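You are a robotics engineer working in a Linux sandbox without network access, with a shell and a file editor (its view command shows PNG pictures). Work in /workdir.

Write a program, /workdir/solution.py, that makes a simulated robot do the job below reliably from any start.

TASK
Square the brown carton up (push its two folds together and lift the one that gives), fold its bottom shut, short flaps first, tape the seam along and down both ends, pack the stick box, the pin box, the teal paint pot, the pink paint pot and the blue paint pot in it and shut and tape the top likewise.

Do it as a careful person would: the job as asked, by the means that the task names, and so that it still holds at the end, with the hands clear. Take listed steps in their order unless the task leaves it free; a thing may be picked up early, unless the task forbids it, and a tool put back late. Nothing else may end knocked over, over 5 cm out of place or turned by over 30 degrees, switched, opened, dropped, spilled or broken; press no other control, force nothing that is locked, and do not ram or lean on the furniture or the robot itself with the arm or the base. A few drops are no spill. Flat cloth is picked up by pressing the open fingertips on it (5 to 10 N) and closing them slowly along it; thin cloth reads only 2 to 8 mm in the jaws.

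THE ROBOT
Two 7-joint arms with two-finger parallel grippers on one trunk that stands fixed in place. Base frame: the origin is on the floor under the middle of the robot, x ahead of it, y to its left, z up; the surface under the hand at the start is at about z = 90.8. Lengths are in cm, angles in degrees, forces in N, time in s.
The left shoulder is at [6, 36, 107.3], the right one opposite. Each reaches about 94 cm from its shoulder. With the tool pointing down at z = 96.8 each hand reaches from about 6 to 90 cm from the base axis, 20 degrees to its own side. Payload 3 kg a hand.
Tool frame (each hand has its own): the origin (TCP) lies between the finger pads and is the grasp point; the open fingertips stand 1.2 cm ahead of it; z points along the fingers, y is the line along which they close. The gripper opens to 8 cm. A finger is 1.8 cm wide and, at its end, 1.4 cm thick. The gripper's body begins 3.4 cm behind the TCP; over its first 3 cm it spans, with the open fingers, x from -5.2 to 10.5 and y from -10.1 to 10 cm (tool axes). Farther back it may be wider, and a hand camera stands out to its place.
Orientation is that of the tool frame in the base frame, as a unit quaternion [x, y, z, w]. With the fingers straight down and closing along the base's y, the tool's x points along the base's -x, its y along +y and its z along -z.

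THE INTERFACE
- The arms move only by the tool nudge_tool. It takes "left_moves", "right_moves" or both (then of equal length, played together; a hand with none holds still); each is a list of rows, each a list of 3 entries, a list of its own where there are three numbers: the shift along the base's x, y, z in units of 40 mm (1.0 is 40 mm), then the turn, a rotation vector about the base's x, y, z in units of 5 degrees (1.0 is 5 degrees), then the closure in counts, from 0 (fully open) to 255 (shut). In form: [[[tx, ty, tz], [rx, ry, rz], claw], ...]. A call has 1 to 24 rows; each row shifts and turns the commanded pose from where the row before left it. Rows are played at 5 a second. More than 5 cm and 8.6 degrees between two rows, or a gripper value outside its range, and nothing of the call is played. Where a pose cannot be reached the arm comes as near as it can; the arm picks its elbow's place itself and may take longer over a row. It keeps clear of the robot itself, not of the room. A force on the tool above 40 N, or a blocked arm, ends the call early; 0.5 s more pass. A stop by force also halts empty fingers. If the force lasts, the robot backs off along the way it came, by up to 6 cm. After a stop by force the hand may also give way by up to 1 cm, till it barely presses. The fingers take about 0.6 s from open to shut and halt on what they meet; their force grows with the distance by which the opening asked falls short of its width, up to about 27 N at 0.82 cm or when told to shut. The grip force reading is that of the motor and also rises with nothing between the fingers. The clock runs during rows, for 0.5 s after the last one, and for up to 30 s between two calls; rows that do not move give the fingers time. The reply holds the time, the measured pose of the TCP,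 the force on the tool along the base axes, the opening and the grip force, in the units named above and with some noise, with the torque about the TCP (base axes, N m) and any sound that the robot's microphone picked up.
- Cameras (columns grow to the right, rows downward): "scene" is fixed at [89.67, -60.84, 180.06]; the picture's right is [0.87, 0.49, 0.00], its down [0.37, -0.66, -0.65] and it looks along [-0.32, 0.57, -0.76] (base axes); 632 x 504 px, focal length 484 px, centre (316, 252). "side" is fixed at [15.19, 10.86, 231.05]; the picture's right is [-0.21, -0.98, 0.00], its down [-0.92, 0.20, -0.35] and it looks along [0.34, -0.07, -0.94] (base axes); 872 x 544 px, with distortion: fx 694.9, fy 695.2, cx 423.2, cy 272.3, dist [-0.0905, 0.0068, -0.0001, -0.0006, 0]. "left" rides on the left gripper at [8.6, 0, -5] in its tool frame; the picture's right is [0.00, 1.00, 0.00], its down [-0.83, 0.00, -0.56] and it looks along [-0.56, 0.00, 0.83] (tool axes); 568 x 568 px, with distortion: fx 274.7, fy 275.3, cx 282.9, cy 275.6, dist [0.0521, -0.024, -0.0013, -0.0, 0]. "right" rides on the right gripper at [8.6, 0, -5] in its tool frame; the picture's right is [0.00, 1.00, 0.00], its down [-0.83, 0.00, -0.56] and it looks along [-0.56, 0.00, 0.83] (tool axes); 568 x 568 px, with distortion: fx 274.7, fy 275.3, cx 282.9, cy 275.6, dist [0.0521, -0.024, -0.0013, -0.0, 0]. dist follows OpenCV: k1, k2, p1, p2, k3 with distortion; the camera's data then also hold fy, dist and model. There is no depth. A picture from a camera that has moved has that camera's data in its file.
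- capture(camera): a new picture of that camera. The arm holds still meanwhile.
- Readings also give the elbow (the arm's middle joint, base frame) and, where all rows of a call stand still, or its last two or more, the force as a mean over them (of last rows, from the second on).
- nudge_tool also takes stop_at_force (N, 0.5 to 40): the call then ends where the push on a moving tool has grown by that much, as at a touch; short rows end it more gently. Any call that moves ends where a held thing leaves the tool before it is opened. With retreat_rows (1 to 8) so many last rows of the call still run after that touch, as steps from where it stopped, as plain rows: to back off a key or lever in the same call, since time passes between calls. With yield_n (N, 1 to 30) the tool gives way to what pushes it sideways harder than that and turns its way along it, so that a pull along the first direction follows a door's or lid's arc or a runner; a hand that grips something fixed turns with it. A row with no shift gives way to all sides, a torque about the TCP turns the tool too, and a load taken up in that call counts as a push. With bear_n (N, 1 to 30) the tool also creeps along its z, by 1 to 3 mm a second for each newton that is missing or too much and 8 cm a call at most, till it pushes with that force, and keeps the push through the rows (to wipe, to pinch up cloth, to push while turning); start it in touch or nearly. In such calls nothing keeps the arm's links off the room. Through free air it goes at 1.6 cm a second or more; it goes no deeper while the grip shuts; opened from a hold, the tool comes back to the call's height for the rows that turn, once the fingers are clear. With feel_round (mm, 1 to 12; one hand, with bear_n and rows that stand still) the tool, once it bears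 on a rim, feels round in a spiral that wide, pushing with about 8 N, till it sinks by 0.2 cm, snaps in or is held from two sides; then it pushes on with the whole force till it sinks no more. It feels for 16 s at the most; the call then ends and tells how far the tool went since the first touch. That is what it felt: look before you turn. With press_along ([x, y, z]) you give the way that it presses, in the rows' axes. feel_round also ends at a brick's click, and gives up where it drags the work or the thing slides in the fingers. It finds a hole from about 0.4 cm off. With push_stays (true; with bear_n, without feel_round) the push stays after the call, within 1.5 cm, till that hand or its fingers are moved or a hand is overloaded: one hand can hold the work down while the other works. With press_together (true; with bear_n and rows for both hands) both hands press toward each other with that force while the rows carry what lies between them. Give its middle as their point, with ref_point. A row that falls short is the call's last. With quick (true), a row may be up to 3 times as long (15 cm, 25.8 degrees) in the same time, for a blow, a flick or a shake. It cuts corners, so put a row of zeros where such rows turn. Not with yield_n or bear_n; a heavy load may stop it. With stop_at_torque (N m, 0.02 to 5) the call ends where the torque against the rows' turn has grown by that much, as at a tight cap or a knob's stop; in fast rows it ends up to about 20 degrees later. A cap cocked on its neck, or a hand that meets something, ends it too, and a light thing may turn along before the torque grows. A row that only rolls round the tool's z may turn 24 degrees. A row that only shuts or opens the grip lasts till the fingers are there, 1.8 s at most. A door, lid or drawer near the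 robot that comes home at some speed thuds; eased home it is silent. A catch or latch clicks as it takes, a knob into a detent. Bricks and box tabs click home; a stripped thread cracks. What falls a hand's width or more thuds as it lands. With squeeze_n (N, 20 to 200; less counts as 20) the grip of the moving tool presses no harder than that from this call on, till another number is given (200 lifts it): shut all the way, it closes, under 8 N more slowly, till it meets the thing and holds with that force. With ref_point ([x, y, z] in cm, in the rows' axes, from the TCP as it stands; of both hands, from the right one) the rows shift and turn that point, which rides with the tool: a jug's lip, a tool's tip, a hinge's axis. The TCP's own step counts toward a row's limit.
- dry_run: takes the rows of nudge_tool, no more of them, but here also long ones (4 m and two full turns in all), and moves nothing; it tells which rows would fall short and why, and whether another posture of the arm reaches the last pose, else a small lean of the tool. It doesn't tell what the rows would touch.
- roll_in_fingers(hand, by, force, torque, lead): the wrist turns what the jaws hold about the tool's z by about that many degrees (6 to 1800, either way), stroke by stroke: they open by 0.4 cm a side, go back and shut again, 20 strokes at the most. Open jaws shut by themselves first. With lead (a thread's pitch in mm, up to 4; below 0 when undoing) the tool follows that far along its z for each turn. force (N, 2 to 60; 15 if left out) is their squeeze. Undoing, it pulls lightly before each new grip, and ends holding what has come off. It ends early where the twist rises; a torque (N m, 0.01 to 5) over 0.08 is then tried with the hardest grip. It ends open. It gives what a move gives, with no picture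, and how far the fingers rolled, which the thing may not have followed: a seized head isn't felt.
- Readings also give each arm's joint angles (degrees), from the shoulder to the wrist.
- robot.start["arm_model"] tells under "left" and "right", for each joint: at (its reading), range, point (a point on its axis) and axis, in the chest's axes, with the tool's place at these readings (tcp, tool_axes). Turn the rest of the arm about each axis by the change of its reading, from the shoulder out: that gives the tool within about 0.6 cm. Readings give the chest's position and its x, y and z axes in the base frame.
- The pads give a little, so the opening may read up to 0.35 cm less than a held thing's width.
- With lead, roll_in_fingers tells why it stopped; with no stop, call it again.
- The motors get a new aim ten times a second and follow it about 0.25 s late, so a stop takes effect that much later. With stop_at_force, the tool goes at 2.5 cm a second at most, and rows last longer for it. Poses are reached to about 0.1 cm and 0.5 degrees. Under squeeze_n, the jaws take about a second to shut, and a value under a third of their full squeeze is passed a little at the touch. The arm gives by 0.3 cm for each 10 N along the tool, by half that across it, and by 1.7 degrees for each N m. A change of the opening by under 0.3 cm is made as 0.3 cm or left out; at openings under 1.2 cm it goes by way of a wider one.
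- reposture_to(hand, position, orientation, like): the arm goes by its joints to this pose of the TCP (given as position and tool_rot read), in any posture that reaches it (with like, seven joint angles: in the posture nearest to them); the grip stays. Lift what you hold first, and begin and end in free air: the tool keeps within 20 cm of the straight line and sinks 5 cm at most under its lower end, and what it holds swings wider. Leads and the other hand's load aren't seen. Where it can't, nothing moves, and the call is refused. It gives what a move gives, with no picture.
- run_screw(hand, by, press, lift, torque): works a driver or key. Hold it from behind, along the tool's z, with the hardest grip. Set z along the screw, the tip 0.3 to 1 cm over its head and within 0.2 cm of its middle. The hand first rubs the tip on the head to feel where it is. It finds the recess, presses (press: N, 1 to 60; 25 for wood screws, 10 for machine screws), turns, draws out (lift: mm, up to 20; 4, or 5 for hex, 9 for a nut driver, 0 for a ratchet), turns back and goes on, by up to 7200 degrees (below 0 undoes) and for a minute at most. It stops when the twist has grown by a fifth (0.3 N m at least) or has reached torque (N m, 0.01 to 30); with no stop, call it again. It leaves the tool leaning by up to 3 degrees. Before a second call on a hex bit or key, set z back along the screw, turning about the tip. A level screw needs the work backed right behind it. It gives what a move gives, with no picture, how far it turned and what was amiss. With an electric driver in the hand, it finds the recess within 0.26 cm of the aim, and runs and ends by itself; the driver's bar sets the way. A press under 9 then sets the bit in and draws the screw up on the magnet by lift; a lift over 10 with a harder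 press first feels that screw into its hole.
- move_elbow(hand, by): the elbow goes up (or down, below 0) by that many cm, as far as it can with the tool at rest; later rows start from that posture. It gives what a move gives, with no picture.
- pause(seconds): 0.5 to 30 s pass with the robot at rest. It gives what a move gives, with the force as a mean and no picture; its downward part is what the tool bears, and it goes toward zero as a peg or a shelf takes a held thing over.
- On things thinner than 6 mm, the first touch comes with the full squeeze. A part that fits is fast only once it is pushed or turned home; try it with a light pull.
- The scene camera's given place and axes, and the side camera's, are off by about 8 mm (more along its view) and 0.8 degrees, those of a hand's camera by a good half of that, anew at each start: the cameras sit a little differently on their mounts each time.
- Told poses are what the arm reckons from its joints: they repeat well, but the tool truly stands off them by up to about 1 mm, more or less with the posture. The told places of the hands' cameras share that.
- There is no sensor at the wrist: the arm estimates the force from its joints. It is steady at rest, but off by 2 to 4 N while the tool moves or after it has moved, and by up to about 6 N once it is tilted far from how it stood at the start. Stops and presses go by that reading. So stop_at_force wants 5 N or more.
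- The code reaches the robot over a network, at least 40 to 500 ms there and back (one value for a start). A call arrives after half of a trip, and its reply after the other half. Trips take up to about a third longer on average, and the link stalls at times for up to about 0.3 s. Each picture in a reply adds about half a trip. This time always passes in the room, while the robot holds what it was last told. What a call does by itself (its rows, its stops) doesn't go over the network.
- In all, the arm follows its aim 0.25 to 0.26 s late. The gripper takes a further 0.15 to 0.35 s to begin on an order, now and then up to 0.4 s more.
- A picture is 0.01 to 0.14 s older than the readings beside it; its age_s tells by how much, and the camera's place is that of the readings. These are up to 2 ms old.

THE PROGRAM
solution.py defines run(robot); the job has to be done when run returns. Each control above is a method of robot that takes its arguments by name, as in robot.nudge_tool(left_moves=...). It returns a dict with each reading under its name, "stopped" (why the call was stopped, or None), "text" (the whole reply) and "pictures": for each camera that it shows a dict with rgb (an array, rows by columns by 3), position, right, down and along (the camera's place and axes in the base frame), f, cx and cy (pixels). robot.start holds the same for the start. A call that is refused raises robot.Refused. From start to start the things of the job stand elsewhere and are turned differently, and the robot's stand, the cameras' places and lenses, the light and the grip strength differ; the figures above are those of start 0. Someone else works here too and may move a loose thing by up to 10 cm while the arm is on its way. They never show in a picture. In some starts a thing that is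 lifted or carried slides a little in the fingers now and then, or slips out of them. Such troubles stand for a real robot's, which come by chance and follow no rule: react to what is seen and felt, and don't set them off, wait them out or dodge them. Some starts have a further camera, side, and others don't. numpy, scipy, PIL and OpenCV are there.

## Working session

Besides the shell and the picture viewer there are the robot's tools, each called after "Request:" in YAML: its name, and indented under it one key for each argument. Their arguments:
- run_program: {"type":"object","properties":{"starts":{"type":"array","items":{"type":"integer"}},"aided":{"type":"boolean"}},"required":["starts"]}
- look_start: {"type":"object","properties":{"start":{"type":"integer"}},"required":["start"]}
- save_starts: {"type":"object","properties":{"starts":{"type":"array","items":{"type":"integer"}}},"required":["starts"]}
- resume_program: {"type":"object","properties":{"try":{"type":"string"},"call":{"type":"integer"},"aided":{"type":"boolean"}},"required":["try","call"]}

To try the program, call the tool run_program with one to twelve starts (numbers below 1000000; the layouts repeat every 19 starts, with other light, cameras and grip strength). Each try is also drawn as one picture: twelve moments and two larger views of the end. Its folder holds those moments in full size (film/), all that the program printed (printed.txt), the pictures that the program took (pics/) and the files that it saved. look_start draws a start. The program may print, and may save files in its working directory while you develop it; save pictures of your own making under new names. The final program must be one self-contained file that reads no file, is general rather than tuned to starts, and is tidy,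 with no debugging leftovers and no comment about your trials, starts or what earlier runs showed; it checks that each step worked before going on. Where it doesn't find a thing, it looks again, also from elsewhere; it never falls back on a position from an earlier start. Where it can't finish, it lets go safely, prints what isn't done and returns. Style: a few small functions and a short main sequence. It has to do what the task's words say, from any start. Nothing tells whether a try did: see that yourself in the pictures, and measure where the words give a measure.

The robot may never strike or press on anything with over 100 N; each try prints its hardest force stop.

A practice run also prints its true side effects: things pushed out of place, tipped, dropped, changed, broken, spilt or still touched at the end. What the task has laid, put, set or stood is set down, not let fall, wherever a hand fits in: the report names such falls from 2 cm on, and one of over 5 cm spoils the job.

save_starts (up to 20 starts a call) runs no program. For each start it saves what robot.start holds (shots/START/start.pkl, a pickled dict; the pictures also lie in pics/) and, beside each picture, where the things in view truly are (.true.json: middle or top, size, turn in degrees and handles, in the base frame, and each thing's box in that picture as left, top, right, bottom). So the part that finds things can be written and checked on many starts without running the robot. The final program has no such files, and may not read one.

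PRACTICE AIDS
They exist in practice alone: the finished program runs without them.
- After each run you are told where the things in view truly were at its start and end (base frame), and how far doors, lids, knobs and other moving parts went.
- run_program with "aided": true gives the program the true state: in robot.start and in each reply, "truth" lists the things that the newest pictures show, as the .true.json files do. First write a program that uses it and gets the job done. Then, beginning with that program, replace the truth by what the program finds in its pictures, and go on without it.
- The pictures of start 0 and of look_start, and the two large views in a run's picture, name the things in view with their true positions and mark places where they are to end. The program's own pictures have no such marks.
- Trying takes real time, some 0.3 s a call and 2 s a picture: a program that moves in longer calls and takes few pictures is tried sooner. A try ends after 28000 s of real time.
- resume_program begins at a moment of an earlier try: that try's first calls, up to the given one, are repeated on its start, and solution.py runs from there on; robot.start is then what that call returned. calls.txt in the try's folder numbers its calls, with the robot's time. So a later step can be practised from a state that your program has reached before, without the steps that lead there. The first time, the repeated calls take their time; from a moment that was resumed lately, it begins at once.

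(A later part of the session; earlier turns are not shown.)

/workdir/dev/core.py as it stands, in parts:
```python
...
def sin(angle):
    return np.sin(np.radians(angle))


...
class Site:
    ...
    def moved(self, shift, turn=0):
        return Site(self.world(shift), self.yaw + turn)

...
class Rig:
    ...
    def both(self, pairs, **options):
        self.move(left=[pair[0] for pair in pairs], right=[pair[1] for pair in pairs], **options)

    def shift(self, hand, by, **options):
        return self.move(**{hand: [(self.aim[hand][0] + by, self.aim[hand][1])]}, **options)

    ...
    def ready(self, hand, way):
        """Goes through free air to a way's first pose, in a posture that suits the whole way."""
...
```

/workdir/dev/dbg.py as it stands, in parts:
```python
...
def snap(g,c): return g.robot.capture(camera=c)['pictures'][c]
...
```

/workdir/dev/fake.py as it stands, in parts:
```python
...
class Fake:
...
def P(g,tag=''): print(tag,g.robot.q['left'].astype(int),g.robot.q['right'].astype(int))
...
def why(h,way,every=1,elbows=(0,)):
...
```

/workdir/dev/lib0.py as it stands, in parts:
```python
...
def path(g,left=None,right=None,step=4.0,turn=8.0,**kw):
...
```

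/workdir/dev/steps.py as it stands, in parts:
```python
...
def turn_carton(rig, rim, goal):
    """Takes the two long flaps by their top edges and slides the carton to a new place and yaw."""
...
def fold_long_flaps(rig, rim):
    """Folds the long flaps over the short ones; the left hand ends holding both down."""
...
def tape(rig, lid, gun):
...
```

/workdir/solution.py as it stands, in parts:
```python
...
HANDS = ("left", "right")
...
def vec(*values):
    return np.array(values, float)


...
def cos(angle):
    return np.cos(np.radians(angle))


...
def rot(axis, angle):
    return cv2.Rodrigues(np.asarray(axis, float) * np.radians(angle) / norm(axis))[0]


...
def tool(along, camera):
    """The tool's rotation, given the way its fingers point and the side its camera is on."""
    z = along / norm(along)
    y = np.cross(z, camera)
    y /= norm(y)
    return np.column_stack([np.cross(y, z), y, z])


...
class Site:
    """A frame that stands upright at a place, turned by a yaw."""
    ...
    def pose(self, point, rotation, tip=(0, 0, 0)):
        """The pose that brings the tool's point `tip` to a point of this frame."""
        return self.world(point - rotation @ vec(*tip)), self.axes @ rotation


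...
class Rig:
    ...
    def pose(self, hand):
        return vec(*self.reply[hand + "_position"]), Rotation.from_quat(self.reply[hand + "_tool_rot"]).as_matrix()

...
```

```bash
cd /workdir; cat dev/steps.py dev/dbg.py dev/t.py dev/fake.py
```

```text
# ---------------------------------------------------------------- folding

AWAY = tool(-Z, X)


def turn_carton(rig, rim, goal):
    """Takes the two long flaps by their top edges and slides the carton to a new place and yaw."""
    def pinches(site, back=0):
        left, right = rot(X, -30) @ tool(-Z, Y), rot(X, -15) @ tool(-Z, -Y)
        return site.pose(vec(8.67, 8, 7), left, tip=(0, 0, back)), site.pose(vec(-8.67, -1, 7), right, tip=(0, 0, back))
    way = [pinches(Site(rim.at + (goal.at - rim.at) * k, rim.yaw + (goal.yaw - rim.yaw) * k)) for k in np.linspace(0, 1, 17)]
    for i, hand in enumerate(HANDS):
        rig.ready(hand, [pair[i] for pair in [pinches(rim, 8)] + way])
    rig.opening.update(left=7, right=7)
    rig.both(way[:1], step=1.5)
    rig.grip(left=0, right=0)
    P(rig,'pinched')
    rig.both(way[1:])
    P(rig,'turned')
    rig.grip(left=5, right=5)
    rig.both([pinches(goal, 5)], step=1.5)


def fold_long_flaps(rig, rim):
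    """Folds the long flaps over the short ones; the left hand ends holding both down."""
    def pinch(angle, y=-9.7):
        fold = rot(Y, -angle)
        return rim.pose(vec(8.5, y, 0) + fold @ [0.17, 0, 7], fold @ tool(Y, Z))

    def holding(x, z):
        return rim.pose(vec(x, 0, z), rot(Y, -30) @ AWAY, tip=(-0.9, 0, 1.2))

    def pushing(x, z, edge=0.9):
        return rim.pose(vec(x, -1, z), rot(Y, -30) @ AWAY, tip=(edge, 0, 1.2))

    def on_flap(angle, radius):
        return -8.5 + radius * sin(angle) - 0.35 * cos(angle), radius * cos(angle) + 0.35 * sin(angle)

    def astride(x, z, lean=10):
        return rim.pose(vec(x, -0.5, z), rot(X, lean) @ tool(-Z, -Y), tip=(0, 4, 1.2))

    rig.ready("right", [pinch(0, -19), pinch(0), pinch(61), pinch(61, -17)])
    rig.ready("left", [holding(0, 12), holding(1, 0)])
    rig.opening.update(left=8, right=5)
    rig.both([(holding(1, 4), pinch(0, -15))], step=2)
    rig.both([(holding(1, -0.5), pinch(0))], step=0.8)
    rig.grip(right=0)
    P(rig,'held')
    rig.move(right=[pinch(a) for a in range(5, 46, 5)], turn=3)
    P(rig,45)
    rig.move(left=[holding(0, 8), holding(-2, 11)], step=1.2)
    rig.move(right=[pinch(a) for a in (50, 55, 61)], turn=3)
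    P(rig,61)
    rig.move(left=[pushing(-11, 11), pushing(-10.5, 6.5)])
    for As in ((0,10,20),(30,40),(50,60),(70,80,88)):
        rig.move(left=[pushing(*on_flap(a, np.interp(a,[50,70],[6.5,5])), np.interp(a, [50, 70], [0.9, -0.9])) for a in As], step=0.7)
        P(rig,As[-1])
    rig.move(left=[pushing(*on_flap(50, 6.5)), pushing(-8, 8), pushing(-8, 10)], step=1.5)
    P(rig,'up')
    rig.move(left=[astride(-9, 9), astride(-7, 5.5)])
    rig.move(left=[astride(*on_flap(a, 5)) for a in (35, 48, 61)], step=0.7)
    P(rig,'astride')
    rig.grip(right=1.25)
    rig.move(right=[pinch(61, -17)], step=1.5)
    P(rig,'out')
    rig.shift("right", vec(-3, -16, 6))
    rig.move(left=[astride(-4, 1.7, 15), astride(-4, 1.4, 24)], step=0.7, turn=3)
    P(rig,'low')
    rig.move(left=[astride(-4, 0.2, 24)], step=0.3)
    rig.press("left", 18)
    P(rig,'down')


# ---------------------------------------------------------------- taping

GUN_LEAN = 17
GUN_HOLD = vec(4.4, 0, 0)
ROLLER = vec(23.4, -3.25, 0)
GUN_GRIP = rot(Y, -GUN_LEAN) @ tool(-Z, -X)


def roller_at(lid, y, z, tilt, x=0):
    return lid.pose(vec(x, y, z), rot(X, tilt) @ rot(Y, 90) @ GUN_GRIP, tip=(ROLLER - GUN_HOLD) @ GUN_GRIP)


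def tape(rig, lid, gun):
    at = lambda y, z, t, x=0: roller_at(lid, y, z, t, x + 1)
    above = lambda z, x=0: gun.pose(GUN_HOLD + [x, 0, z], GUN_GRIP)
    hanging = above(36, -8)[0], at(0, 0, 20)[1]
    rig.ready("right", [above(14), above(0), above(14, -4), hanging, at(15.5, 3, 22)])
    rig.opening["right"] = 5.5
    rig.move(right=[above(6), above(0)], step=1.5)
    rig.grip(right=0)
    rig.move(right=[above(3), above(14, -4), hanging], step=2, turn=4)
    P(rig,'hanging'); G(rig)
    rig.move(right=[at(15.5, 3, 22, 14), at(15.5, 3, 22)], step=2, turn=4)
    P(rig,'over'); G(rig); snap(rig,'left'); snap(rig,'right')
    rig.move(right=[at(15.5, -6.5, 15)], step=1.5)
    rig.move(right=[at(12, -6.5, 15)], step=0.4)
    P(rig,'wall'); G(rig)
    rig.move(right=[at(12, -0.5, 20)], step=0.4)
    P(rig,'up'); G(rig)
    rig.move(right=[at(12.9, -0.1, 22), at(13, 0.6, 22), at(12.9, 1.7, 22), at(11.5, 1.7, 22)], step=0.4)
    P(rig,'edge'); G(rig)
    rig.move(right=[at(11.5, 0.9, 22)], step=0.3)
    P(rig,'top'); G(rig)
    rig.move(right=[at(6, 0.9, 8)], step=0.5)
    P(rig,'top6'); G(rig); snap(rig,'left')
    beside = lambda x, z: lid.pose(vec(x, -1, z), rot(Y, -58) @ AWAY, tip=(-0.9, 0, 1.2))
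    rig.shift("left", vec(-2, 3, 4), step=1)
    rig.move(left=[beside(-12, 7), beside(-6.5, 1.5)])
    rig.move(left=[beside(-6.5, -0.3)], step=0.3)
    rig.press("left", 16)
    P(rig,'beside')
    rig.move(right=[at(0, 0.7, 25)], step=0.6, turn=2); P(rig,'top0')
    rig.move(right=[at(-8, 0.3, 45)], step=0.6, turn=2); P(rig,'top-8')
    rig.move(right=[at(-12.3, 0.1, 55)], step=0.6, turn=2)
    P(rig,'top-12'); G(rig)
    rig.move(right=[at(-13.6, 0.2, 58), at(-12.7, -0.8, 60)], step=0.4)
    P(rig,'edge')
    rig.move(right=[at(-12.5, -3.5, 60)], step=0.4); P(rig,'down')
    rig.move(right=[at(-12.5, -7, 60)], step=0.4); P(rig,'down'); G(rig)
    for a in (48,42,37):
        rig.move(right=[at(-13, -7, a)], turn=2)
        P(rig,a)
    rig.move(right=[at(-17, -6, 37), at(-19, 0, 20, 10)], step=1.5)
    rig.shift("left", vec(-2, 5, 8), step=2)
    rig.move(right=[hanging, above(14, -4), above(3)], step=2, turn=4); G(rig)
    rig.move(right=[above(0)], step=0.4); P(rig,'laid'); G(rig)
    rig.grip(right=5)
    rig.move(right=[above(14)], step=2); print(T_(rig,'blue tape gun'))


# ---------------------------------------------------------------- turning over

def tip_over(rig, foot, length, height, hold):
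    """Takes the carton between both hands by its long walls and tips it a quarter turn away from the robot.

    `foot` lies under the middle of its near face, and does so again afterwards.
    """
    def hands(angle, lift, gap):
        tip = rot(X, -angle)
        at = vec(0, 0, length * sin(angle) + lift) + tip @ hold
        return [foot.pose(at + side * (8.85 + gap) * X, tip @ tool(Y - side * X, side * X), tip=(-0.9, 0, 1.2))
                for side in (-1, 1)]
    way = [hands(angle, 1.5, -0.4) for angle in range(0, 91, 6)]
    for i, hand in enumerate(HANDS):
        rig.ready(hand, [pair[i] for pair in [hands(0, 14, 5)] + way])
    rig.opening.update(left=3, right=3)
    rig.both([hands(0, 0, 2.5)], step=2)
    rig.both([hands(0, 0, -0.4)], step=0.4); P(rig,'squeeze')
    rig.both(way, step=1.5); P(rig,'tipped')
    rig.both([hands(90, -0.1, -0.4)], step=0.3); P(rig,'set')
    rig.both([hands(90, 0, 1), hands(90, 3, 4), hands(90, 12, 5)], step=1.5); P(rig,'free')


def flare(rig, rim):
    def spread(out, z):
        left, right = rot(X, -30) @ tool(-Z, Y), rot(X, -15) @ tool(-Z, -Y)
        return rim.pose(vec(8.67 + out, 3, z), left), rim.pose(vec(-8.67 - out, -3, z), right)
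    for i, hand in enumerate(HANDS):
        rig.ready(hand, [spread(1.5, 14)[i], spread(6, 6)[i]])
    rig.opening.update(left=6, right=6)
    rig.both([spread(1.5, 7)], step=1.5)
    for o,z in ((4,7),(5,7),(6,6.7),(7.2,6.2)):
        rig.both([spread(o, z)], step=.7); P(rig,o)
    rig.both([spread(3, 7),spread(3, 13)], step=1); P(rig,'flared')

# ---- debugging aids
import traceback
def T_(g,n): return ([t for t in g.reply.get('truth',[]) if t['name']==n]+[None])[0]
def P(g,tag=''):
    r=g.reply; T=r.get('truth',[])
    print(tag,r['time'],' '.join('%s=%.0f'%(''.join(w[0] for w in t['name'].split()[2:]),t['now']) for t in sorted(T,key=lambda t:t['name'].split()[::-1]) if 'now' in t and abs(t['now'])>2.5 and ('flap' in t['name'] or 'right wall' in t['name'])),*[(*t['centre'],t['yaw'],t['tilt']) for t in T if t['name']=='brown carton'],r['left_contact_force'],r['right_contact_force'],r['left_gripper_width'],r['right_gripper_width'],r.get('heard') or '',*[h[0]+str((g.pose(h)[0]-g.aim[h][0]).round(2).tolist()) for h in HANDS if norm(g.pose(h)[0]-g.aim[h][0])>.55])
def show(g,h,tag=''):
    r=g.reply; print(tag,h[0],'p',r[h+'_position'],'aim',g.aim[h][0].round(2),'T',r[h+'_torque'],'q',[int(a) for a in r[h+'_joint angles']])
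def snap(g,c): return g.robot.capture(camera=c)['pictures'][c]
def run(robot):
    g=Rig(robot)
    for h in HANDS: g.opening[h]=0 if g.reply[h+'_gripper_force']>5 else min(8,g.width(h))
    try: main(g)
    except (Failed,robot.Refused) as e:
        print('FAILED',e,[(f.name,f.lineno) for f in traceback.extract_tb(e.__traceback__)][1:4]); P(g); show(g,'left'); show(g,'right')
def G(g):
    t=T_(g,'blue tape gun'); p,R=g.pose('right')
    if t: print('      gun',(GUN_GRIP@R.T@(t['centre']-p)+GUN_HOLD-[9.33,1.72,0]).round(2))
def main(g,c=(68.5,-3)):
    rim=Site([67.1,-2.35,92+18.6],1.6); goal=Site([*c,110.6],80)
    turn_carton(g,rim,goal)
    g.shift('right',vec(-12,-8,3))
    fold_long_flaps(g,goal.moved([0,0,0],-180))
    lid=Site([c[0]+.65,c[1]-.35,110.95],-101)
    tape(g,lid,Site([67.9,-50.7,94.9],8))
    foot=lid.moved([0,-12.35,-18.95])
    tip_over(g,foot,24.7,18.95,vec(0,12.35,15.5)); snap(g,'scene')
    tip_over(g,foot,18.95,24.7,vec(0,9.5,11))
    rim=foot.moved([0,12.35,10.45],180)
    flare(g,rim)
    turn_carton(g,rim,Site([66,0,102.45],0)); P(g,'end'); snap(g,'scene')
# offline kinematic stand-in for the robot: python3 dev/fake.py "ql" "qr"
import sys,pickle,numpy as np
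sys.path.insert(0,'/workdir'); import solution as S
from scipy.spatial.transform import Rotation as R
class Fake:
    class Refused(Exception): pass
    def __init__(s,q=None,n=6):
        st=pickle.load(open(f'/workdir/shots/{n}/start.pkl','rb')); s.st=st
        s.arm={h:S.Arm(st['arm_model'][h],st['chest position']) for h in S.HANDS}
        s.q={h:np.array(st['arm_model'][h]['at'],float) for h in S.HANDS}; s.q.update(q or {}); s.t=0
        s.p={h:s.arm[h].forward(s.q[h])[:2] for h in S.HANDS}; s.start=s.rep()
    def rep(s,why=None):
        r=dict(s.st); r['stopped']=why; r['time']=round(s.t)
        for h in S.HANDS: r[h+'_position']=s.p[h][0].round(2); r[h+'_tool_rot']=R.from_matrix(s.p[h][1]).as_quat(); r[h+'_joint angles']=s.q[h]
        return r
    def nudge_tool(s,**k):
        for h in S.HANDS:
            for a,b,c in k.get(h+'_moves',[]):
                s.p[h]=(s.p[h][0]+np.array(a)*4,R.from_rotvec(np.array(b)*5,degrees=True).as_matrix()@s.p[h][1]); s.t+=.2
                q=s.arm[h].inverse(s.q[h],s.p[h])
                if q is None: return s.rep(h+' out of reach')
                s.q[h]=q
        return s.rep()
    def reposture_to(s,hand,position,orientation,like):
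        s.q[hand]=np.array(like); s.p[hand]=(np.array(position),R.from_quat(orientation).as_matrix()); print('   repo',hand,s.q[hand].astype(int)); return s.rep()
    def capture(s,camera): return s.st
def P(g,tag=''): print(tag,g.robot.q['left'].astype(int),g.robot.q['right'].astype(int))
S.P=P
if __name__=='__main__': S.run(Fake({h:np.array(eval(a),float) for h,a in zip(S.HANDS,sys.argv[1:])}))
def why(h,way,every=1,elbows=(0,)):
    a=Fake().arm[h]; seen=[]
    for e in elbows:
      for f in (0,-100,100):
        for w in (-45,-150,60):
            q=a.inverse(S.vec(20,10,e,100,f,70,w),way[0],e)
            if q is None or any(abs(q-s).max()<5 for s in seen): continue
            seen.append(q); print('seed',e,f,w,q.astype(int))
            for i in range(1,len(way)):
                t=a.follow(q,way[i-1:i+1])
                if t is None: print('   fails at',i,q.astype(int)); break
                q=t[-1]
                if i%every==0 or i==len(way)-1: P_=a.forward(q)[2]; print('  ',i,q.astype(int),'elbow',P_[3].astype(int),'wrist',P_[5].astype(int))
```

```bash
cd /workdir; cat dev/lib0.py dev/t_square.py dev/t_pinch.py dev/t_short.py
```

```text
import numpy as np, cv2, json, time
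from scipy.spatial.transform import Rotation as Rot

def unit(v):
    v=np.asarray(v,float); return v/np.linalg.norm(v)
def rot(axis,deg):
    return Rot.from_rotvec(unit(axis)*np.radians(deg)).as_matrix()
X,Y,Z=np.eye(3)
DOWN=np.diag([-1.,1,-1])
def frame(z,x):
    z=unit(z); x=unit(np.asarray(x,float)-z*np.dot(x,z)); return np.column_stack([x,np.cross(z,x),z])

class Rig:
    def __init__(s,robot):
        M.update(robot.start['arm_model']); s.r=robot; s.last=robot.start; s.claw={}; s.cmd={}; s.truth={}
        for h in('left','right'):
            s.cmd[h]=s.pose(h)
            w=s.last[h+'_gripper_width']
            s.claw[h]=255 if s.last[h+'_gripper_force']>5 else int(np.clip(255*(1-w/8),0,255))
        s.take(s.last)
    def take(s,r):
        if 'left_position' in r: s.last=r
        if 'truth' in r: s.fresh=r['truth']
        for t in (r.get('truth') or []): s.truth[t['name']]=t
        return r
    def pose(s,h):
        return np.array(s.last[h+'_position'],float),Rot.from_quat(s.last[h+'_tool_rot']).as_matrix()
    def go(s,left=None,right=None,step=4.0,turn=8.0,**kw):
        goals={h:g for h,g in(('left',left),('right',right)) if g is not None}
        n=1
        for h,g in goals.items():
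            p,R=s.cmd[h]
            n=max(n,np.linalg.norm(g[0]-p)/step,np.degrees(Rot.from_matrix(g[1]@R.T).magnitude())/turn)
        n=int(np.ceil(n)); rows={}
        for h,g in goals.items():
            p,R=s.cmd[h]
            if len(g)>2: s.claw[h]=g[2]
            rows[h]=[[list((g[0]-p)/n/4),list(np.degrees(Rot.from_matrix(g[1]@R.T).as_rotvec())/n/5),s.claw[h]]]*n
            s.cmd[h]=(np.array(g[0],float),g[1])
        for i in range(0,n,24):
            r=s.take(s.r.nudge_tool(**{h+'_moves':v[i:i+24] for h,v in rows.items()},**kw))
            short=[v for k,v in r.items() if 'reach' in k]
            if r['stopped'] or short:
                print('STOP',r['stopped'],short)
                for h in goals: s.cmd[h]=s.pose(h)
                break
        return r
    def snap(s,c):
        return s.take(s.r.capture(camera=c))['pictures'][c]
CAMP=np.array([8.6,0,-5]); CAMR=np.column_stack([[0,1,0],[-0.827,0,-0.562],[-0.562,0,0.827]])
def campose(at,along,dist,down):
    a=unit(along); d=unit(np.asarray(down,float)-a*np.dot(down,a)); C=np.column_stack([np.cross(d,a),d,a])
    R=Rot.from_matrix(C@CAMR.T).as_matrix(); return np.asarray(at)-a*dist-R@CAMP,R

def show(g,h,tag=''):
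    r=g.last; print(tag,h[0],'t',r['time'],'p',r[h+'_position'],'err',np.round(g.pose(h)[0]-g.cmd[h][0],2),'F',r[h+'_contact_force'],'T',r[h+'_torque'],'w',r[h+'_gripper_width'],r[h+'_gripper_force'],'q',[int(a) for a in r[h+'_joint angles']])
def tr(g,tag='',cam=None):
    if cam: g.snap(cam)
    T=g.fresh
    s=' '.join('%s=%.0f'%(''.join(w[0] for w in t['name'].split()[2:]),t['now']) for t in sorted(T,key=lambda t:t['name'].split()[::-1]) if 'now' in t and 'carton' in t['name'])
    c=[(t['centre'],t['yaw'],t['tilt']) for t in T if t['name']=='brown carton']
    print(tag,'|',s,c,'FL',g.last['left_contact_force'],'FR',g.last['right_contact_force'])
A=np.array
def grip(g,h,c,n=5,**kw):
    g.claw[h]=c
    return g.take(g.r.nudge_tool(**{h+'_moves':[[[0,0,0],[0,0,0],c]]*n},**kw))
def thing(g,n):
    for t in g.fresh:
        if n in t['name']: print({k:v for k,v in t.items() if k!='box'})
ROLLER=A([18.9,-3.25,0])
def gunpose(p,s,t):
    c,n=np.cos(np.radians(t)),np.sin(np.radians(t))
    gx=-Z*c-s*n; gy=-s*c+Z*n; G=np.column_stack([gx,gy,np.cross(gx,gy)])
    return A(p)-G@ROLLER,G@DOWN

M={}
def rod(a,t):
    K=np.array([[0,-a[2],a[1]],[a[2],0,-a[0]],[-a[1],a[0],0]]); return np.eye(3)+np.sin(t)*K+(1-np.cos(t))*K@K
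def fk(h,q):
    m=M[h]; R=np.eye(3); t=np.array([0,0,107.3]); P=[];Ax=[]
    for a,p,d in zip(np.array(m['axis']),np.array(m['point']),np.radians(np.array(q)-m['at'])):
        a=a/np.linalg.norm(a); P.append(R@p+t); Ax.append(R@a); J=rod(a,d); t=t+R@(p-J@p); R=R@J
    return R@m['tcp']+t,R@np.array(m['tool_axes']).T,np.array(P),np.array(Ax)
def ik(h,q,p,R,it=30,q3=None):
    q=np.array(q,float); lo,hi=np.array(M[h]['range']).T; lo=lo.copy(); lo[3]=25
    for _ in range(it):
        t,T,P,A=fk(h,q); J=np.vstack([np.cross(A,t-P).T,20*A.T]); e=np.r_[p-t,20*Rot.from_matrix(R@T.T).as_rotvec()]
        if q3 is not None: J=np.vstack([J,[0,0,20,0,0,0,0]]); e=np.r_[e,20*np.radians(q3-q[2])]
        if np.linalg.norm(e)<0.02: break
        d=np.degrees(J.T@np.linalg.solve(J@J.T+np.eye(len(e)),e)); q=np.clip(q+d*min(1,15/abs(d).max()),lo,hi)
    return q,np.linalg.norm(e)

def sim(h,q,poses,n=8,pr=True):
    q=np.array(q,float); p0,R0=poses[0]
    for p,R in poses:
        for s in np.arange(1,n+1)/n:
            q,e=ik(h,q,p0+(p-p0)*s,Rot.from_rotvec(Rot.from_matrix(R@R0.T).as_rotvec()*s).as_matrix()@R0)
        p0,R0=p,R; P=fk(h,q)[2]
        if pr: print(h[0],q.astype(int),'err %.1f'%e,'elbow',P[3].astype(int),'wrist',P[5].astype(int))
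    return q
def solve(h,pose,q3=0,near=None):
    best=None
    for q5 in (0,-100,100):
        for q7 in (-150,-40,70):
            q,e=ik(h,[20,10,q3,100,q5,90,q7],*pose,it=60,q3=q3)
            c=e*1000+(abs(q[4])+abs(q[6]+45)*.2+max(0,10-q[5])*10 if near is None else abs(q-near).sum())
            if best is None or c<best[0]: best=(c,q,e)
    return best[1],best[2]
def repo(g,h,pose,q3=0,near=None):
    q,e=solve(h,pose,q3,near)
    if e>.1: print('IK err',e)
    r=g.take(g.r.reposture_to(hand=h,position=list(map(float,pose[0])),orientation=list(Rot.from_matrix(pose[1]).as_quat()),like=list(q)))
    g.cmd[h]=(A(pose[0],float),pose[1])
    if r['stopped']: print('STOP',r['stopped']); g.cmd[h]=g.pose(h)
    show(g,h,'repo '+str(q.astype(int)))

class Site:
    def __init__(s,o,yaw): s.o=A(o,float); s.yaw=yaw; s.R=rot(Z,yaw)
    def __call__(s,p,R,*c,tip=(0,0,0)): return (s.o+s.R@(A(p,float)-R@A(tip,float)),s.R@R)+c
    def loc(s,p): return s.R.T@(A(p)-s.o)
def T_(g,n): return [t for t in g.fresh if t['name']==n][0]
sin=lambda a:np.sin(np.radians(a)); cos=lambda a:np.cos(np.radians(a))
def path(g,left=None,right=None,step=4.0,turn=8.0,**kw):
    ways={h:w for h,w in(('left',left),('right',right)) if w is not None}
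    rows={h:[] for h in ways}
    for i in range(len(list(ways.values())[0])):
        n=1
        for h,w in ways.items():
            p,R=g.cmd[h]; n=max(n,np.linalg.norm(w[i][0]-p)/step,np.degrees(Rot.from_matrix(w[i][1]@R.T).magnitude())/turn)
        n=int(np.ceil(n-1e-6))
        for h,w in ways.items():
            p,R=g.cmd[h]
            if len(w[i])>2: g.claw[h]=w[i][2]
            rows[h]+=[[list((w[i][0]-p)/n/4),list(np.degrees(Rot.from_matrix(w[i][1]@R.T).as_rotvec())/n/5),g.claw[h]]]*n
            g.cmd[h]=(A(w[i][0],float),w[i][1])
    for i in range(0,len(rows[h]),24):
        r=g.take(g.r.nudge_tool(**{h+'_moves':v[i:i+24] for h,v in rows.items()},**kw))
        short=[v for k,v in r.items() if 'reach' in k]
        if r['stopped'] or short:
            print('STOP',r['stopped'],short)
            for h in ways: g.cmd[h]=g.pose(h)
            break
    return r
def P(g,tag):
    r=g.last; print(tag,r['time'],' '.join('%s=%.0f'%(''.join(w[0] for w in t['name'].split()[2:]),t['now']) for t in sorted(g.fresh,key=lambda t:t['name'].split()[::-1]) if 'now' in t and abs(t['now'])>2 and ('flap' in t['name'] or 'right wall' in t['name'])),*[(t['centre'],t['yaw']) for t in g.fresh if t['name']=='brown carton'],r['left_contact_force'],r['right_contact_force'])
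    if r.get('stopped') and 'limit' in r['stopped']: raise SystemExit
D=frame(-Z,X)
def gunpose(p,s,t,sw=20,gx0=4.4):
    c,n=np.cos(np.radians(t)),np.sin(np.radians(t))
    gx=-Z*c-s*n; gy=-s*c+Z*n; G=np.column_stack([gx,gy,np.cross(gx,gy)])
    return A(p)-G@[23.4-gx0,-3.25,-.1],G@rot(Y,-sw)@DOWN
def run(robot):
    g=Rig(robot)
    c=T_(g,'brown carton'); S=Site(c['centre'][:2]+[c['foot_top_z'][0]],c['yaw']+90)
    RL=lambda t:rot(X,-t)@rot(Z,-90)@DOWN; RR=lambda t:rot(X,t)@DOWN
    L=lambda y,z,t=5:S([0,y,z+1.8*sin(t)],RL(t),255,tip=[-.9,0,1.23])
    Rr=lambda y,z,t=15:S([0,y,z],RR(t),0,tip=[0,-4,1.23])
    repo(g,'left',L(13,20)[:2],-5)
    path(g,left=[L(13,10),L(12.7,.7)],right=[Rr(-30.5,10),Rr(-30.5,1.5)])
    g.go(left=L(12.7,-.08),right=Rr(-29,.8),step=.3); show(g,'left'); show(g,'right')
    y=-28.4
    for i in range(16):
        y+=.2; g.go(right=Rr(y,.8)); 
        if g.last['left_contact_force'][1]-g.last['right_contact_force'][1]>22: break
    tr(g,'push %.1f'%y)
    for As in ((6,12,17),(21,25),(30,35,40,45),(50,55,60,65),(70,75),(80,85)):
        l=[];r=[]
        for a in As:
            d=17*(cos(2.5)-cos(a))-np.interp(a,[15,50],[0,.7]); s=max(0,d-3)*.5; t=np.clip(a-45,5,32)
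            l+=[L(12.7-s,-.08+.3*(a>45),t)]; r+=[Rr(y+d-s,.8+17*(sin(a)-sin(2)))]
        path(g,left=l,right=r,step=.6); tr(g,a)
    show(g,'left'); show(g,'right')
    y,z=y+d-s,.8+17*(sin(a)-sin(2))
    for t in (6,3,1,0,-1):
        g.go(right=Rr(y,z,t),turn=2); tr(g,t); show(g,'right')
    g.snap('scene'); g.snap('right')
    g.go(left=L(12.7-s+3,3,32),step=1); tr(g,'off')
def run(robot):
    g=Rig(robot)
    g.cmd['right']=(A([71.6,-18.08,110.3]),rot(X,-1)@DOWN)
    S=Site([71.5,-10.2,92],0)
    H=frame(X,Z)
    g.go(left=(A([62,14,116]),g.cmd['left'][1]))
    repo(g,'left',S([-20,14,20],H),0,near=[43,1,0,147,-132,67,-22])
    path(g,left=[S([-17,12.2,10],H,60),S([-11,12.2,10],H)],step=2); g.snap('left')
    grip(g,'left',255); show(g,'left'); tr(g,'pinch')
    path(g,right=[(g.cmd['right'][0]+[0,-1,3],DOWN),(A([62,-25,118]),DOWN)],step=2); tr(g,'right off')
    repo(g,'right',S([-20,-14,20],H),0,near=[33,-5,0,155,-142,65,-17])
    path(g,right=[S([-17,-12.2,10],H,60),S([-11,-12.2,10],H)],step=2); g.snap('right')
    grip(g,'right',255); show(g,'right'); tr(g,'pinch'); g.snap('scene')
def run(robot):
    g=Rig(robot)
    S=Site([71.5,-10.2,92],0)
    H=frame(X,Z); D=frame(-Z,X)
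    def P(tag):
        r=g.last; print(tag,r['time'],[t['now'] for n in('left bottom flap','right bottom flap','back bottom flap','right wall') for t in g.fresh if n in t['name']],T_(g,'brown carton')['centre'],T_(g,'brown carton')['yaw'],r['left_contact_force'],r['right_contact_force'])
    def hold(f,x,y,up,d=0):
        R=rot(Y,f); c=A([x,y,13.55*sin(f)+8.85*cos(f)+up])
        return [S(c+R@[-11,s*(12*cos(d)+.2),1.15+s*12*sin(d)],R@H) for s in(1,-1)]
    def both(L,**kw): path(g,left=[a[0] for a in L],right=[a[1] for a in L],**kw)
    both([hold(0,0,0,2)],step=1)
    both([hold(f,-f/60*6,f/60*8,2+f/60*5) for f in range(10,61,10)],step=2,turn=5)
    both([hold(60,-6,8,7,d) for d in range(9,46,6)],step=1.5); P('over')
    both([hold(60,-6,8,7,d) for d in range(36,-1,-6)],step=1.5)
    both([hold(89,-4,8,1)],step=2,turn=5)
    both([hold(89,-4,8,-.2)],step=.3); P('down')
    path(g,left=[g.cmd['left']+(0,)]*6,right=[g.cmd['right']+(0,)]*6); P('open')
    a,b=[A(T_(g,'brown carton %s bottom flap'%n)['centre']) for n in('left','right')]
    S=Site([*(a+b)[:2]/2,92],np.degrees(np.arctan2(b[0]-a[0],a[1]-b[1]))); print(S.o,S.yaw)
    def end(y,z,t=15): return [S([0,s*y,18.25+z],rot(X,-s*t)@D,0,tip=[0,s*4.7,.5]) for s in(1,-1)]
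    def arc(a): r=np.interp(a,[30,70],[6,4]); return end(12-r*sin(a)+1.2*cos(a),r*cos(a)+1.2*sin(a))
    both([end(7.5,11,0),end(15,11),end(15,6)]); P('ready')
    for a in (0,15,30,45,60,75,85,95,105,115,125,135):
        both([arc(a)],step=.5); P(a)
        if g.last['left_contact_force'][2]>25: break
    for a in range(a-10,50,-10):
        both([arc(a)],step=.5); P(a)
    both([end(15,11)]); P('off'); g.snap('right'); g.snap('left')
```

```bash
cd /workdir; cat dev/cam.py dev/mk.sh dev/last.sh dev/mont.py dev/lastc.py; ls runs | tail -20; ls shots/6 shots/6/pics; cat shots/6/pics/*scene.true.json | head -80
```

```text
import json,cv2,numpy as np,sys
sys.path.insert(0,'/workdir/dev')
from mont import mont
from crop import crop
def load(f):
    f=f.replace('.png',''); p=json.load(open(f+'.json')); p['rgb']=cv2.imread(f+'.png')[:,:,::-1].copy(); return p
def KD(p):
    return np.array([[p['f'],0,p['cx']],[0,p.get('fy',p['f']),p['cy']],[0,0,1]]),np.array(p.get('dist',np.zeros(5)),float)
def axes(p): return np.array([p['right'],p['down'],p['along']],float)
def proj(p,P):
    P=np.asarray(P,float); c=(P-np.array(p['position']))@axes(p).T
    x,y=c[...,0]/c[...,2],c[...,1]/c[...,2]; K,(k1,k2,p1,p2,k3)=KD(p); r=x*x+y*y; s=1+k1*r+k2*r*r
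    u=np.stack([K[0,0]*(x*s+2*p1*x*y+p2*(r+2*x*x))+K[0,2],K[1,1]*(y*s+p1*(r+2*y*y)+2*p2*x*y)+K[1,2]],-1)
    return np.where(((c[...,2]>0)&(r<2.6))[...,None],u,-1e4)
def ray(p,uv):
    K,D=KD(p); n=cv2.undistortPoints(np.array([[uv]],float),K,D)[0,0]; d=np.array([*n,1])@axes(p); return d/np.linalg.norm(d)
def onz(p,uv,z):
    d=ray(p,uv); o=np.array(p['position']); return o+d*(z-o[2])/d[2]
def tri(obs):
    A=0;b=0
    for p,uv in obs:
        d=ray(p,uv); M=np.eye(3)-np.outer(d,d); A=A+M; b=b+M@np.array(p['position'])
    P=np.linalg.solve(A,b); return P,[np.round(np.linalg.norm(proj(p,P)-uv),1) for p,uv in obs]
def rect(p,o,ex,ey,xr,yr,k=20,grid=2):
    xs=np.arange(xr[0],xr[1],1/k); ys=np.arange(yr[1],yr[0],-1/k)
    P=np.array(o)+xs[None,:,None]*np.array(ex)+ys[:,None,None]*np.array(ey)
    u=proj(p,P).astype(np.float32); im=cv2.remap(p['rgb'][:,:,::-1].copy(),u[...,0],u[...,1],cv2.INTER_CUBIC)
    if grid:
        for x in range(int(np.ceil(xr[0]/grid))*grid,int(xr[1]),grid):
            cv2.putText(im,str(x),(int((x-xr[0])*k)-8,im.shape[0]-4),0,0.35,(0,255,0),1)
            for y in range(int(np.ceil(yr[0]/grid))*grid,int(yr[1]),grid):
                cv2.circle(im,(int((x-xr[0])*k),int((yr[1]-y)*k)),1,(0,255,0),-1); cv2.putText(im,str(y),(2,int((yr[1]-y)*k)+4),0,0.35,(0,255,0),1)
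    return im
cd /workdir; cat dev/core.py dev/steps.py dev/dbg.py dev/t.py > solution.py; rm -f view/a.png
# usage: last.sh N cols scale [cam]
d=$(ls -d /workdir/runs/*/ | tail -1); python3 /workdir/dev/mont.py /workdir/view/a.png $2 $3 $(ls $d/pics/*$4.png | tail -$1)
import sys, cv2, numpy as np
def mont(files, out, cols, scale=1.0, labels=None):
    ims=[]
    for i,f in enumerate(files):
        im=cv2.imread(f) if isinstance(f,str) else f
        if im is None: continue
        im=cv2.resize(im,None,fx=scale,fy=scale,interpolation=cv2.INTER_AREA if scale<1 else cv2.INTER_CUBIC)
        lab=labels[i] if labels else (f[-32:] if isinstance(f,str) else str(i))
        cv2.putText(im,lab,(3,14),cv2.FONT_HERSHEY_SIMPLEX,0.45,(0,255,255),1)
        ims.append(im)
    h=max(i.shape[0] for i in ims); w=max(i.shape[1] for i in ims)
    rows=(len(ims)+cols-1)//cols
    M=np.zeros((rows*h,cols*w,3),np.uint8)
    for i,im in enumerate(ims):
        r,c=divmod(i,cols); M[r*h:r*h+im.shape[0],c*w:c*w+im.shape[1]]=im
    cv2.imwrite(out,M)
if __name__=='__main__':
    mont(sys.argv[4:],sys.argv[1],int(sys.argv[2]),float(sys.argv[3]))
# lastc.py N cols size cam cx cy r [rot]
import sys,glob; sys.path.insert(0,'/workdir/dev')
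from cam import *
a=sys.argv; d=sorted(glob.glob('/workdir/runs/*/'))[-1]
fs=sorted(glob.glob(d+'pics/*'+a[4]+'.png'))[-int(a[1]):]
ims=[crop(f,int(a[5]),int(a[6]),int(a[7]),int(a[3]),.8,False) for f in fs]
if len(a)>8: ims=[cv2.rotate(i,cv2.ROTATE_180) for i in ims]
mont(ims,'/workdir/view/a.png',int(a[2]),labels=[f.split('/')[-1] for f in fs])
018_start6
019_start6
020_start6
021_start6
022_start6
023_start6
024_start6
025_start6
026_start6
027_start6
028_start6
029_start6
030_start6
031_start6
032_start6
033_start6
034_start6
035_start6
036_start6
037_start6
shots/6:
pics
start.pkl

shots/6/pics:
000_left.json
000_left.png
000_left.true.json
000_right.json
000_right.png
000_right.true.json
000_scene.json
000_scene.png
000_scene.true.json
000_side.json
000_side.png
000_side.true.json
{"time_s": 0.0, "things": [{"name": "brown carton", "centre": [71.6, -4.2, 92.2], "size": [24.0, 10.1, 0.4], "yaw": -90.0, "tilt": 0, "foot_top_z": [92.0, 92.3]}, {"name": "stick box", "centre": [86.7, 21.0, 93.4], "size": [15.5, 4.5, 2.8], "yaw": 1.0, "tilt": 0, "foot_top_z": [92.0, 94.8], "box": [413, 192, 480, 212]}, {"name": "brown carton inside", "top": [67.1, -4.2, 100.8], "size": [22.8, 15.8], "yaw": -90.0}, {"name": "pin box", "centre": [69.1, 33.3, 93.8], "size": [8.5, 5.0, 3.6], "yaw": -5.0, "tilt": 0, "foot_top_z": [92.0, 95.6], "box": [357, 164, 390, 186]}, {"name": "teal paint pot", "centre": [91.1, 13.1, 94.0], "size": [4.8, 4.8, 4.0], "yaw": -58.0, "tilt": 0, "foot_top_z": [92.0, 96.0], "box": [459, 206, 482, 231]}, {"name": "pink paint pot", "centre": [90.3, 0.0, 94.0], "size": [4.8, 4.8, 4.0], "yaw": -87.0, "tilt": 0, "foot_top_z": [92.0, 96.0], "box": [464, 238, 490, 265]}, {"name": "blue paint pot", "centre": [55.0, -49.4, 94.0], "size": [4.8, 4.8, 4.0], "yaw": 129.0, "tilt":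 0, "foot_top_z": [92.0, 96.0], "box": [271, 431, 306, 477]}, {"name": "brown carton right bottom flap", "centre": [62.6, -24.7, 92.5], "handles": [[59.1, -22.0, 92.4]], "moves": "turns", "axis": [0.0, 1.0, -0.03], "pivot": [66.9, -24.7, 92.5], "now": -0.0, "shut_open": [90.0, 0.0], "box": [319, 369, 368, 373]}, {"name": "brown carton back bottom flap", "centre": [62.2, -21.2, 93.2], "handles": [[58.7, -25.1, 93.2]], "moves": "turns", "axis": [0.0, -1.0, 0.0], "pivot": [66.5, -21.2, 93.2], "now": 0.0, "shut_open": [90.0, 0.0], "box": [317, 278, 368, 371]}, {"name": "brown carton right wall", "centre": [71.6, -24.8, 92.5], "moves": "turns", "axis": [-1.0, 0.0, 0.0], "pivot": [71.6, -16.2, 92.3], "now": 2.0, "shut_open": [90.0, 0.0], "box": [370, 373, 428, 377]}, {"name": "brown carton back wall", "centre": [71.6, -21.2, 93.2], "moves": "turns", "axis": [-1.0, 0.0, 0.0], "pivot": [71.6, -33.2, 93.0], "now": 178.0, "shut_open": [90.0, 0.0], "box": [365, 278, 431, 376]}, {"name": "brown carton right top flap", "centre": [80.6, -24.7, 92.5], "handles": [[84.0, -24.7, 92.5]], "moves": "turns", "axis": [0.0, -1.0, 0.03], "pivot": [76.2, -24.7, 92.5], "now": -0.0, "shut_open": [90.0, 0.0], "box": [430, 374, 479, 378]}, {"name": "brown carton back top flap", "centre": [80.9, -21.2, 93.2], "handles": [[84.4, -21.2, 93.2]], "moves": "turns", "axis": [0.0, 1.0, 0.0], "pivot": [76.6, -21.2, 93.2], "now": 0.0, "shut_open": [90.0, 0.0], "box": [417, 281, 482, 376]}, {"name": "blue tape gun", "centre": [76.9, -47.7, 94.9], "size": [30.7, 12.5, 5.8], "yaw": 8.0, "tilt": 0, "foot_top_z": [92.0, 97.8], "handles": [[67.9, -50.7, 94.9]], "box": [338, 398, 574, 493]}, {"name": "brown carton front bottom flap", "centre": [62.2, -4.2, 92.2], "handles": [[58.7, -0.3, 92.2]], "moves": "turns", "axis":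 [0.0, 1.0, 0.0], "pivot": [66.5, -4.2, 92.2], "now": 0.0, "shut_open": [90.0, 0.0], "box": [324, 233, 365, 279]}, {"name": "brown carton left bottom flap", "centre": [62.6, -0.7, 92.9], "handles": [[59.1, -3.5, 93.0]], "moves": "turns", "axis": [0.0, -1.0, 0.03], "pivot": [66.9, -0.7, 92.9], "now": 0.0, "shut_open": [90.0, 0.0], "box": [326, 232, 368, 278]}]}
```

View /workdir/start0/pics/000_scene.png

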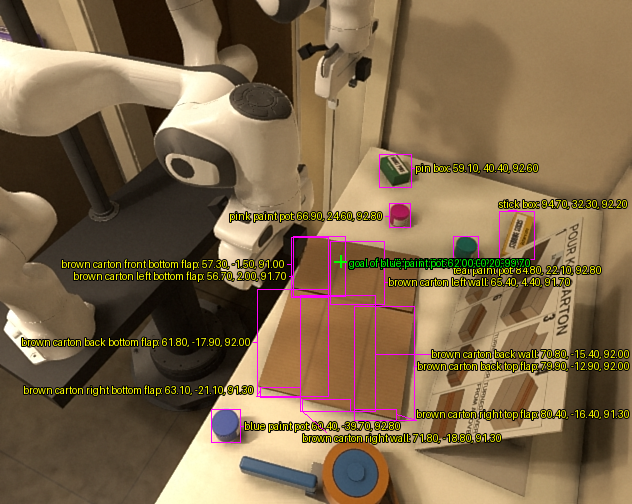

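```bash
cd /workdir; cat > /tmp/k.py <<'E'
import sys; sys.path.insert(0,'/workdir/dev')
from fake import *
from solution import *
print(Fake().arm['left'].low,Fake().arm['left'].high)
foot=Site([69,-3.3,92],-101)
def hands(a,z,gap=0):
    return [foot.pose(vec(s*(8.85+gap),0,z),rot(X,-a)@rot(Y,-s*22*cos(a))@tool(-s*X,-Z),tip=(0,0,1.2)) for s in(-1,1)]
way=[hands(0,12),hands(0,19)]+[hands(a,19) for a in range(30,181,30)]+[hands(180,7)]
print(way[0][0][1].round(2),way[-1][0][1].round(2))
for i,h in enumerate(HANDS): print(h); why(h,[w[i] for w in way],2,elbows=(0,-20,20))
E
python3 /tmp/k.py; ls -la --time-style=full-iso runs/037_start6 | head; tail -3 runs/037_start6/calls.txt
```

```text
[-160.  -95. -160.   28. -160.  -29. -205.] [160.  95. 160. 170. 160. 175. 115.]
[[ 0.07  0.98 -0.18]
 [ 0.37 -0.19 -0.91]
 [-0.93  0.   -0.37]] [[-0.07 -0.98 -0.18]
 [-0.37  0.19 -0.91]
 [ 0.93 -0.   -0.37]]
left
seed 0 0 -45 [  10   34    0   86   70   79 -119]
   2 [  7  38   0  72  69  95 -82] elbow [ 31  32 126] wrist [ 70  26 120]
   4 [  5  35   2  86  86  92 -31] elbow [ 30  33 128] wrist [ 67  28 115]
   6 [11 24 -1 94 80 74 31] elbow [ 26  32 132] wrist [ 63  25 120]
   8 [12 37 -2 87 72 78 56] elbow [ 31  30 127] wrist [ 67  24 111]
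seed -20 0 -45 [  24   35  -19   86   79   86 -120]
   2 [ 20  39 -18  72  80 101 -84] elbow [ 31  29 126] wrist [ 70  26 120]
   4 [ 18  35 -14  86  94  98 -31] elbow [ 30  30 128] wrist [ 67  28 115]
   6 [ 25  25 -18  94  85  79  31] elbow [ 25  29 132] wrist [ 63  25 121]
   8 [ 23  39 -18  87  80  85  55] elbow [ 30  27 126] wrist [ 67  24 111]
seed 20 0 -45 [  -4   35   20   87   60   72 -116]
   2 [ -4  39  19  73  59  89 -80] elbow [ 32  35 126] wrist [ 70  27 120]
   4 [ -7  36  20  86  78  85 -30] elbow [ 31  36 128] wrist [ 67  28 115]
   6 [-2 25 16 94 74 69 32] elbow [ 26  34 132] wrist [ 63  25 120]
   8 [ 0 38 13 87 64 73 58] elbow [ 31  33 127] wrist [ 66  25 111]
right
seed 0 0 -45 [   8   15    0  114   84   61 -125]
   2 [  5  16  -1 106  79  76 -89] elbow [ 22 -34 135] wrist [ 59 -31 121]
   4 [  3  15   0 115  99  78 -41] elbow [ 22 -34 135] wrist [ 56 -32 116]
   6 [  7   7   2 118  93  55  25] elbow [ 18 -34 137] wrist [ 53 -27 121]
   8 [  6  20   2 114  86  60  49] elbow [ 24 -33 133] wrist [ 57 -28 112]
seed -20 0 -45 [  26   16  -19  114   88   66 -125]
   2 [ 23  17 -21 106  83  81 -89] elbow [ 22 -32 135] wrist [ 59 -31 121]
   4 [ 20  16 -18 115 103  82 -41] elbow [ 22 -32 135] wrist [ 56 -32 116]
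   6 [ 25   7 -16 118  95  57  26] elbow [ 17 -32 137] wrist [ 53 -27 121]
   8 [ 23  21 -16 114  90  65  49] elbow [ 24 -30 133] wrist [ 57 -28 112]
seed 20 0 -45 [  -9   16   20  114   80   57 -124]
   2 [-11  17  18 106  75  72 -88] elbow [ 22 -36 135] wrist [ 59 -31 121]
   4 [-14  16  20 115  96  74 -42] elbow [ 22 -37 135] wrist [ 56 -32 116]
   6 [-11   7  22 118  92  53  25] elbow [ 18 -35 137] wrist [ 53 -27 121]
   8 [-10  22  21 114  81  55  49] elbow [ 25 -36 133] wrist [ 57 -28 112]
total 1192
drwxr-xr-x  4 agent agent    4096 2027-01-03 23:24:45.604003850 +0000 .
drwxr-xr-x 38 agent agent    4096 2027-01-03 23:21:30.123994505 +0000 ..
-rw-r--r--  1 agent agent    2711 1970-01-01 00:00:00.000000000 +0000 calls.txt
drwxr-xr-x  2 agent agent    4096 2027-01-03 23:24:45.588003849 +0000 film
-rw-r--r--  1 agent agent 1172929 1970-01-01 00:00:00.000000000 +0000 film.png
drwxr-xr-x  2 agent agent    4096 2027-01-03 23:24:21.858413029 +0000 pics
-rw-r--r--  1 agent agent    4904 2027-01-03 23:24:21.127108679 +0000 printed.txt
-rw-r--r--  1 agent agent   15200 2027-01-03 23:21:30.133833720 +0000 solution.py
124 253.6 s capture
125 255.8 s nudge_tool
126 256.0 s capture
```

```bash
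cd /workdir
python3 - <<'E'
s=open('dev/steps.py').read()
s=s[:s.index('def tip_over')]+'''def turn_over(rig, foot):
    """Takes the carton between both hands by its long walls and stands it on its other end."""
    def hands(angle, height, gap=-0.3):
        lean = 6 + 28 * cos(angle)
        return [foot.pose(vec(side * (8.85 + gap + 0.9 * abs(sin(lean))), 0, height),
                          rot(X, -angle) @ rot(Y, -side * lean) @ tool(-side * X, -Z), tip=(0, 0, 1.2)) for side in (-1, 1)]
    way = [hands(angle, 19) for angle in range(0, 181, 6)]
    for i, hand in enumerate(HANDS):
        rig.ready(hand, [pair[i] for pair in [hands(0, 32, 6), hands(0, 12)] + way + [hands(180, 7, 3)]])
    rig.opening.update(left=8, right=8)
    rig.both([hands(0, 20, 4), hands(0, 12, 2.5)], step=2)
    rig.both([hands(0, 12, 0.2)], step=0.4); P(rig,'near')
    rig.both([hands(0, 12)], step=0.3); P(rig,'squeeze')
    rig.both(way[:16], step=1.5); P(rig,'tipped')
    rig.both(way[16:] + [hands(180, 8)], step=1.5); P(rig,'over')
    rig.both([hands(180, 6.9)], step=0.3); P(rig,'set')
    rig.both([hands(180, 7, 1), hands(180, 9, 3), hands(180, 28, 5)], step=1.5); P(rig,'free')
'''
a=s.index('def turn_carton'); b=s.index('def fold_long_flaps')
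s=s[:a]+'''def turn_carton(rig, rim, goal, flare=0):
    """Takes the long flaps by their top edges, bends them out by `flare` and slides the carton to a new place and yaw."""
    def pinches(site, bend=0, back=0):
        grips = rot(X, -30) @ tool(-Z, Y), rot(X, -15) @ tool(-Z, -Y)
        return [site.pose(vec(8.67 * side, y, 0) + rot(Y, bend * side) @ (7 * Z), rot(Y, bend * side) @ grip, tip=(0, 0, back))
                for side, y, grip in zip((1, -1), (8, -1), grips)]
    way = [pinches(rim), pinches(rim, flare / 2), pinches(rim, flare), pinches(rim, flare / 2)]
    way += [pinches(Site(rim.at + (goal.at - rim.at) * k, rim.yaw + (goal.yaw - rim.yaw) * k), flare / 4)
            for k in np.linspace(0, 1, 17)]
    for i, hand in enumerate(HANDS):
        rig.ready(hand, [pair[i] for pair in [pinches(rim, 0, 8)] + way])
    rig.opening.update(left=7, right=7)
    rig.both(way[:1], step=1.5)
    rig.grip(left=0, right=0)
    P(rig,'pinched')
    rig.both(way[1:3], turn=5); P(rig,'flared')
    rig.both(way[3:], turn=5)
    P(rig,'turned')
    rig.grip(left=5, right=5)
    rig.both([pinches(goal, flare / 4, 5)], step=1.5)


'''+s[b:]
open('dev/steps.py','w').write(s)
E
cat > dev/t.py <<'E'
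def main(g,c=(68.5,-3)):
    rim=Site([67.1,-2.35,92+18.6],1.6); goal=Site([*c,110.6],80)
    turn_carton(g,rim,goal)
    g.shift('right',vec(-12,-8,3))
    fold_long_flaps(g,goal.moved([0,0,0],-180))
    lid=Site([c[0]+.65,c[1]-.35,110.95],-101)
    tape(g,lid,Site([67.9,-50.7,94.9],8))
    foot=lid.moved([0,0,-18.95]); snap(g,'scene'); snap(g,'left')
    turn_over(g,foot); snap(g,'scene')
    rim=foot.moved([0,0,10.8],180)
    turn_carton(g,rim,Site([66,0,102.8],0),35); P(g,'end'); snap(g,'scene')
E
sh dev/mk.sh; python3 dev/fake.py | tail -22
```

```text
edge [11 28  3 87 60 72 69] [ 11 -33  28 144 125  36   0]
down [11 28  3 87 60 72 69] [ 10 -31  29 146 129  38  -4]
down [11 28  3 87 60 72 69] [  9 -29  31 148 134  40 -10]
48 [11 28  3 87 60 72 69] [ 11 -27  26 143 121  39   9]
42 [11 28  3 87 60 72 69] [ 11 -25  24 140 115  39  18]
37 [11 28  3 87 60 72 69] [ 10 -23  22 138 110  40  26]
laid [ 8 19  2 90 58 80 72] [  9  25 -23 109  28  33 -40]
None
   repo left [  5  28   0  65  55  92 -96]
   repo right [  2   1   0 103  58  71 -95]
near [  10   31    1   86   58   73 -113] [   6   14    4  113   70   54 -114]
squeeze [  10   31    1   86   58   73 -112] [   6   14    4  112   70   53 -114]
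tipped [  1  40   7  78  81  96 -28] [ -1  18   5 110  94  82 -39]
over [ 9 37  1 87 70 77 57] [  2  20   6 114  84  59  50]
set [ 9 38  1 87 70 77 56] [  2  21   6 114  85  59  49]
free [ 4 28  0 75 67 91 74] [ -1   3   3 110  73  70  71]
   repo left [ 29  -6   0 121 -15  37  28]
   repo right [  24    8    0   95   -9   63 -141]
pinched [ 28   3   0 120 -17  28  30] [  23   13    0  100  -10   53 -141]
flared [ 21   2   1 124  60  26 -27] [  10    6    4  118   43   32 -181]
turned [  9  39   7  60  26  80 -76] [ 36  11   3  99 -18  72 -42]
end [  7  41   7  51  26  88 -75] [ 37  11   4  93 -18  79 -43]
```

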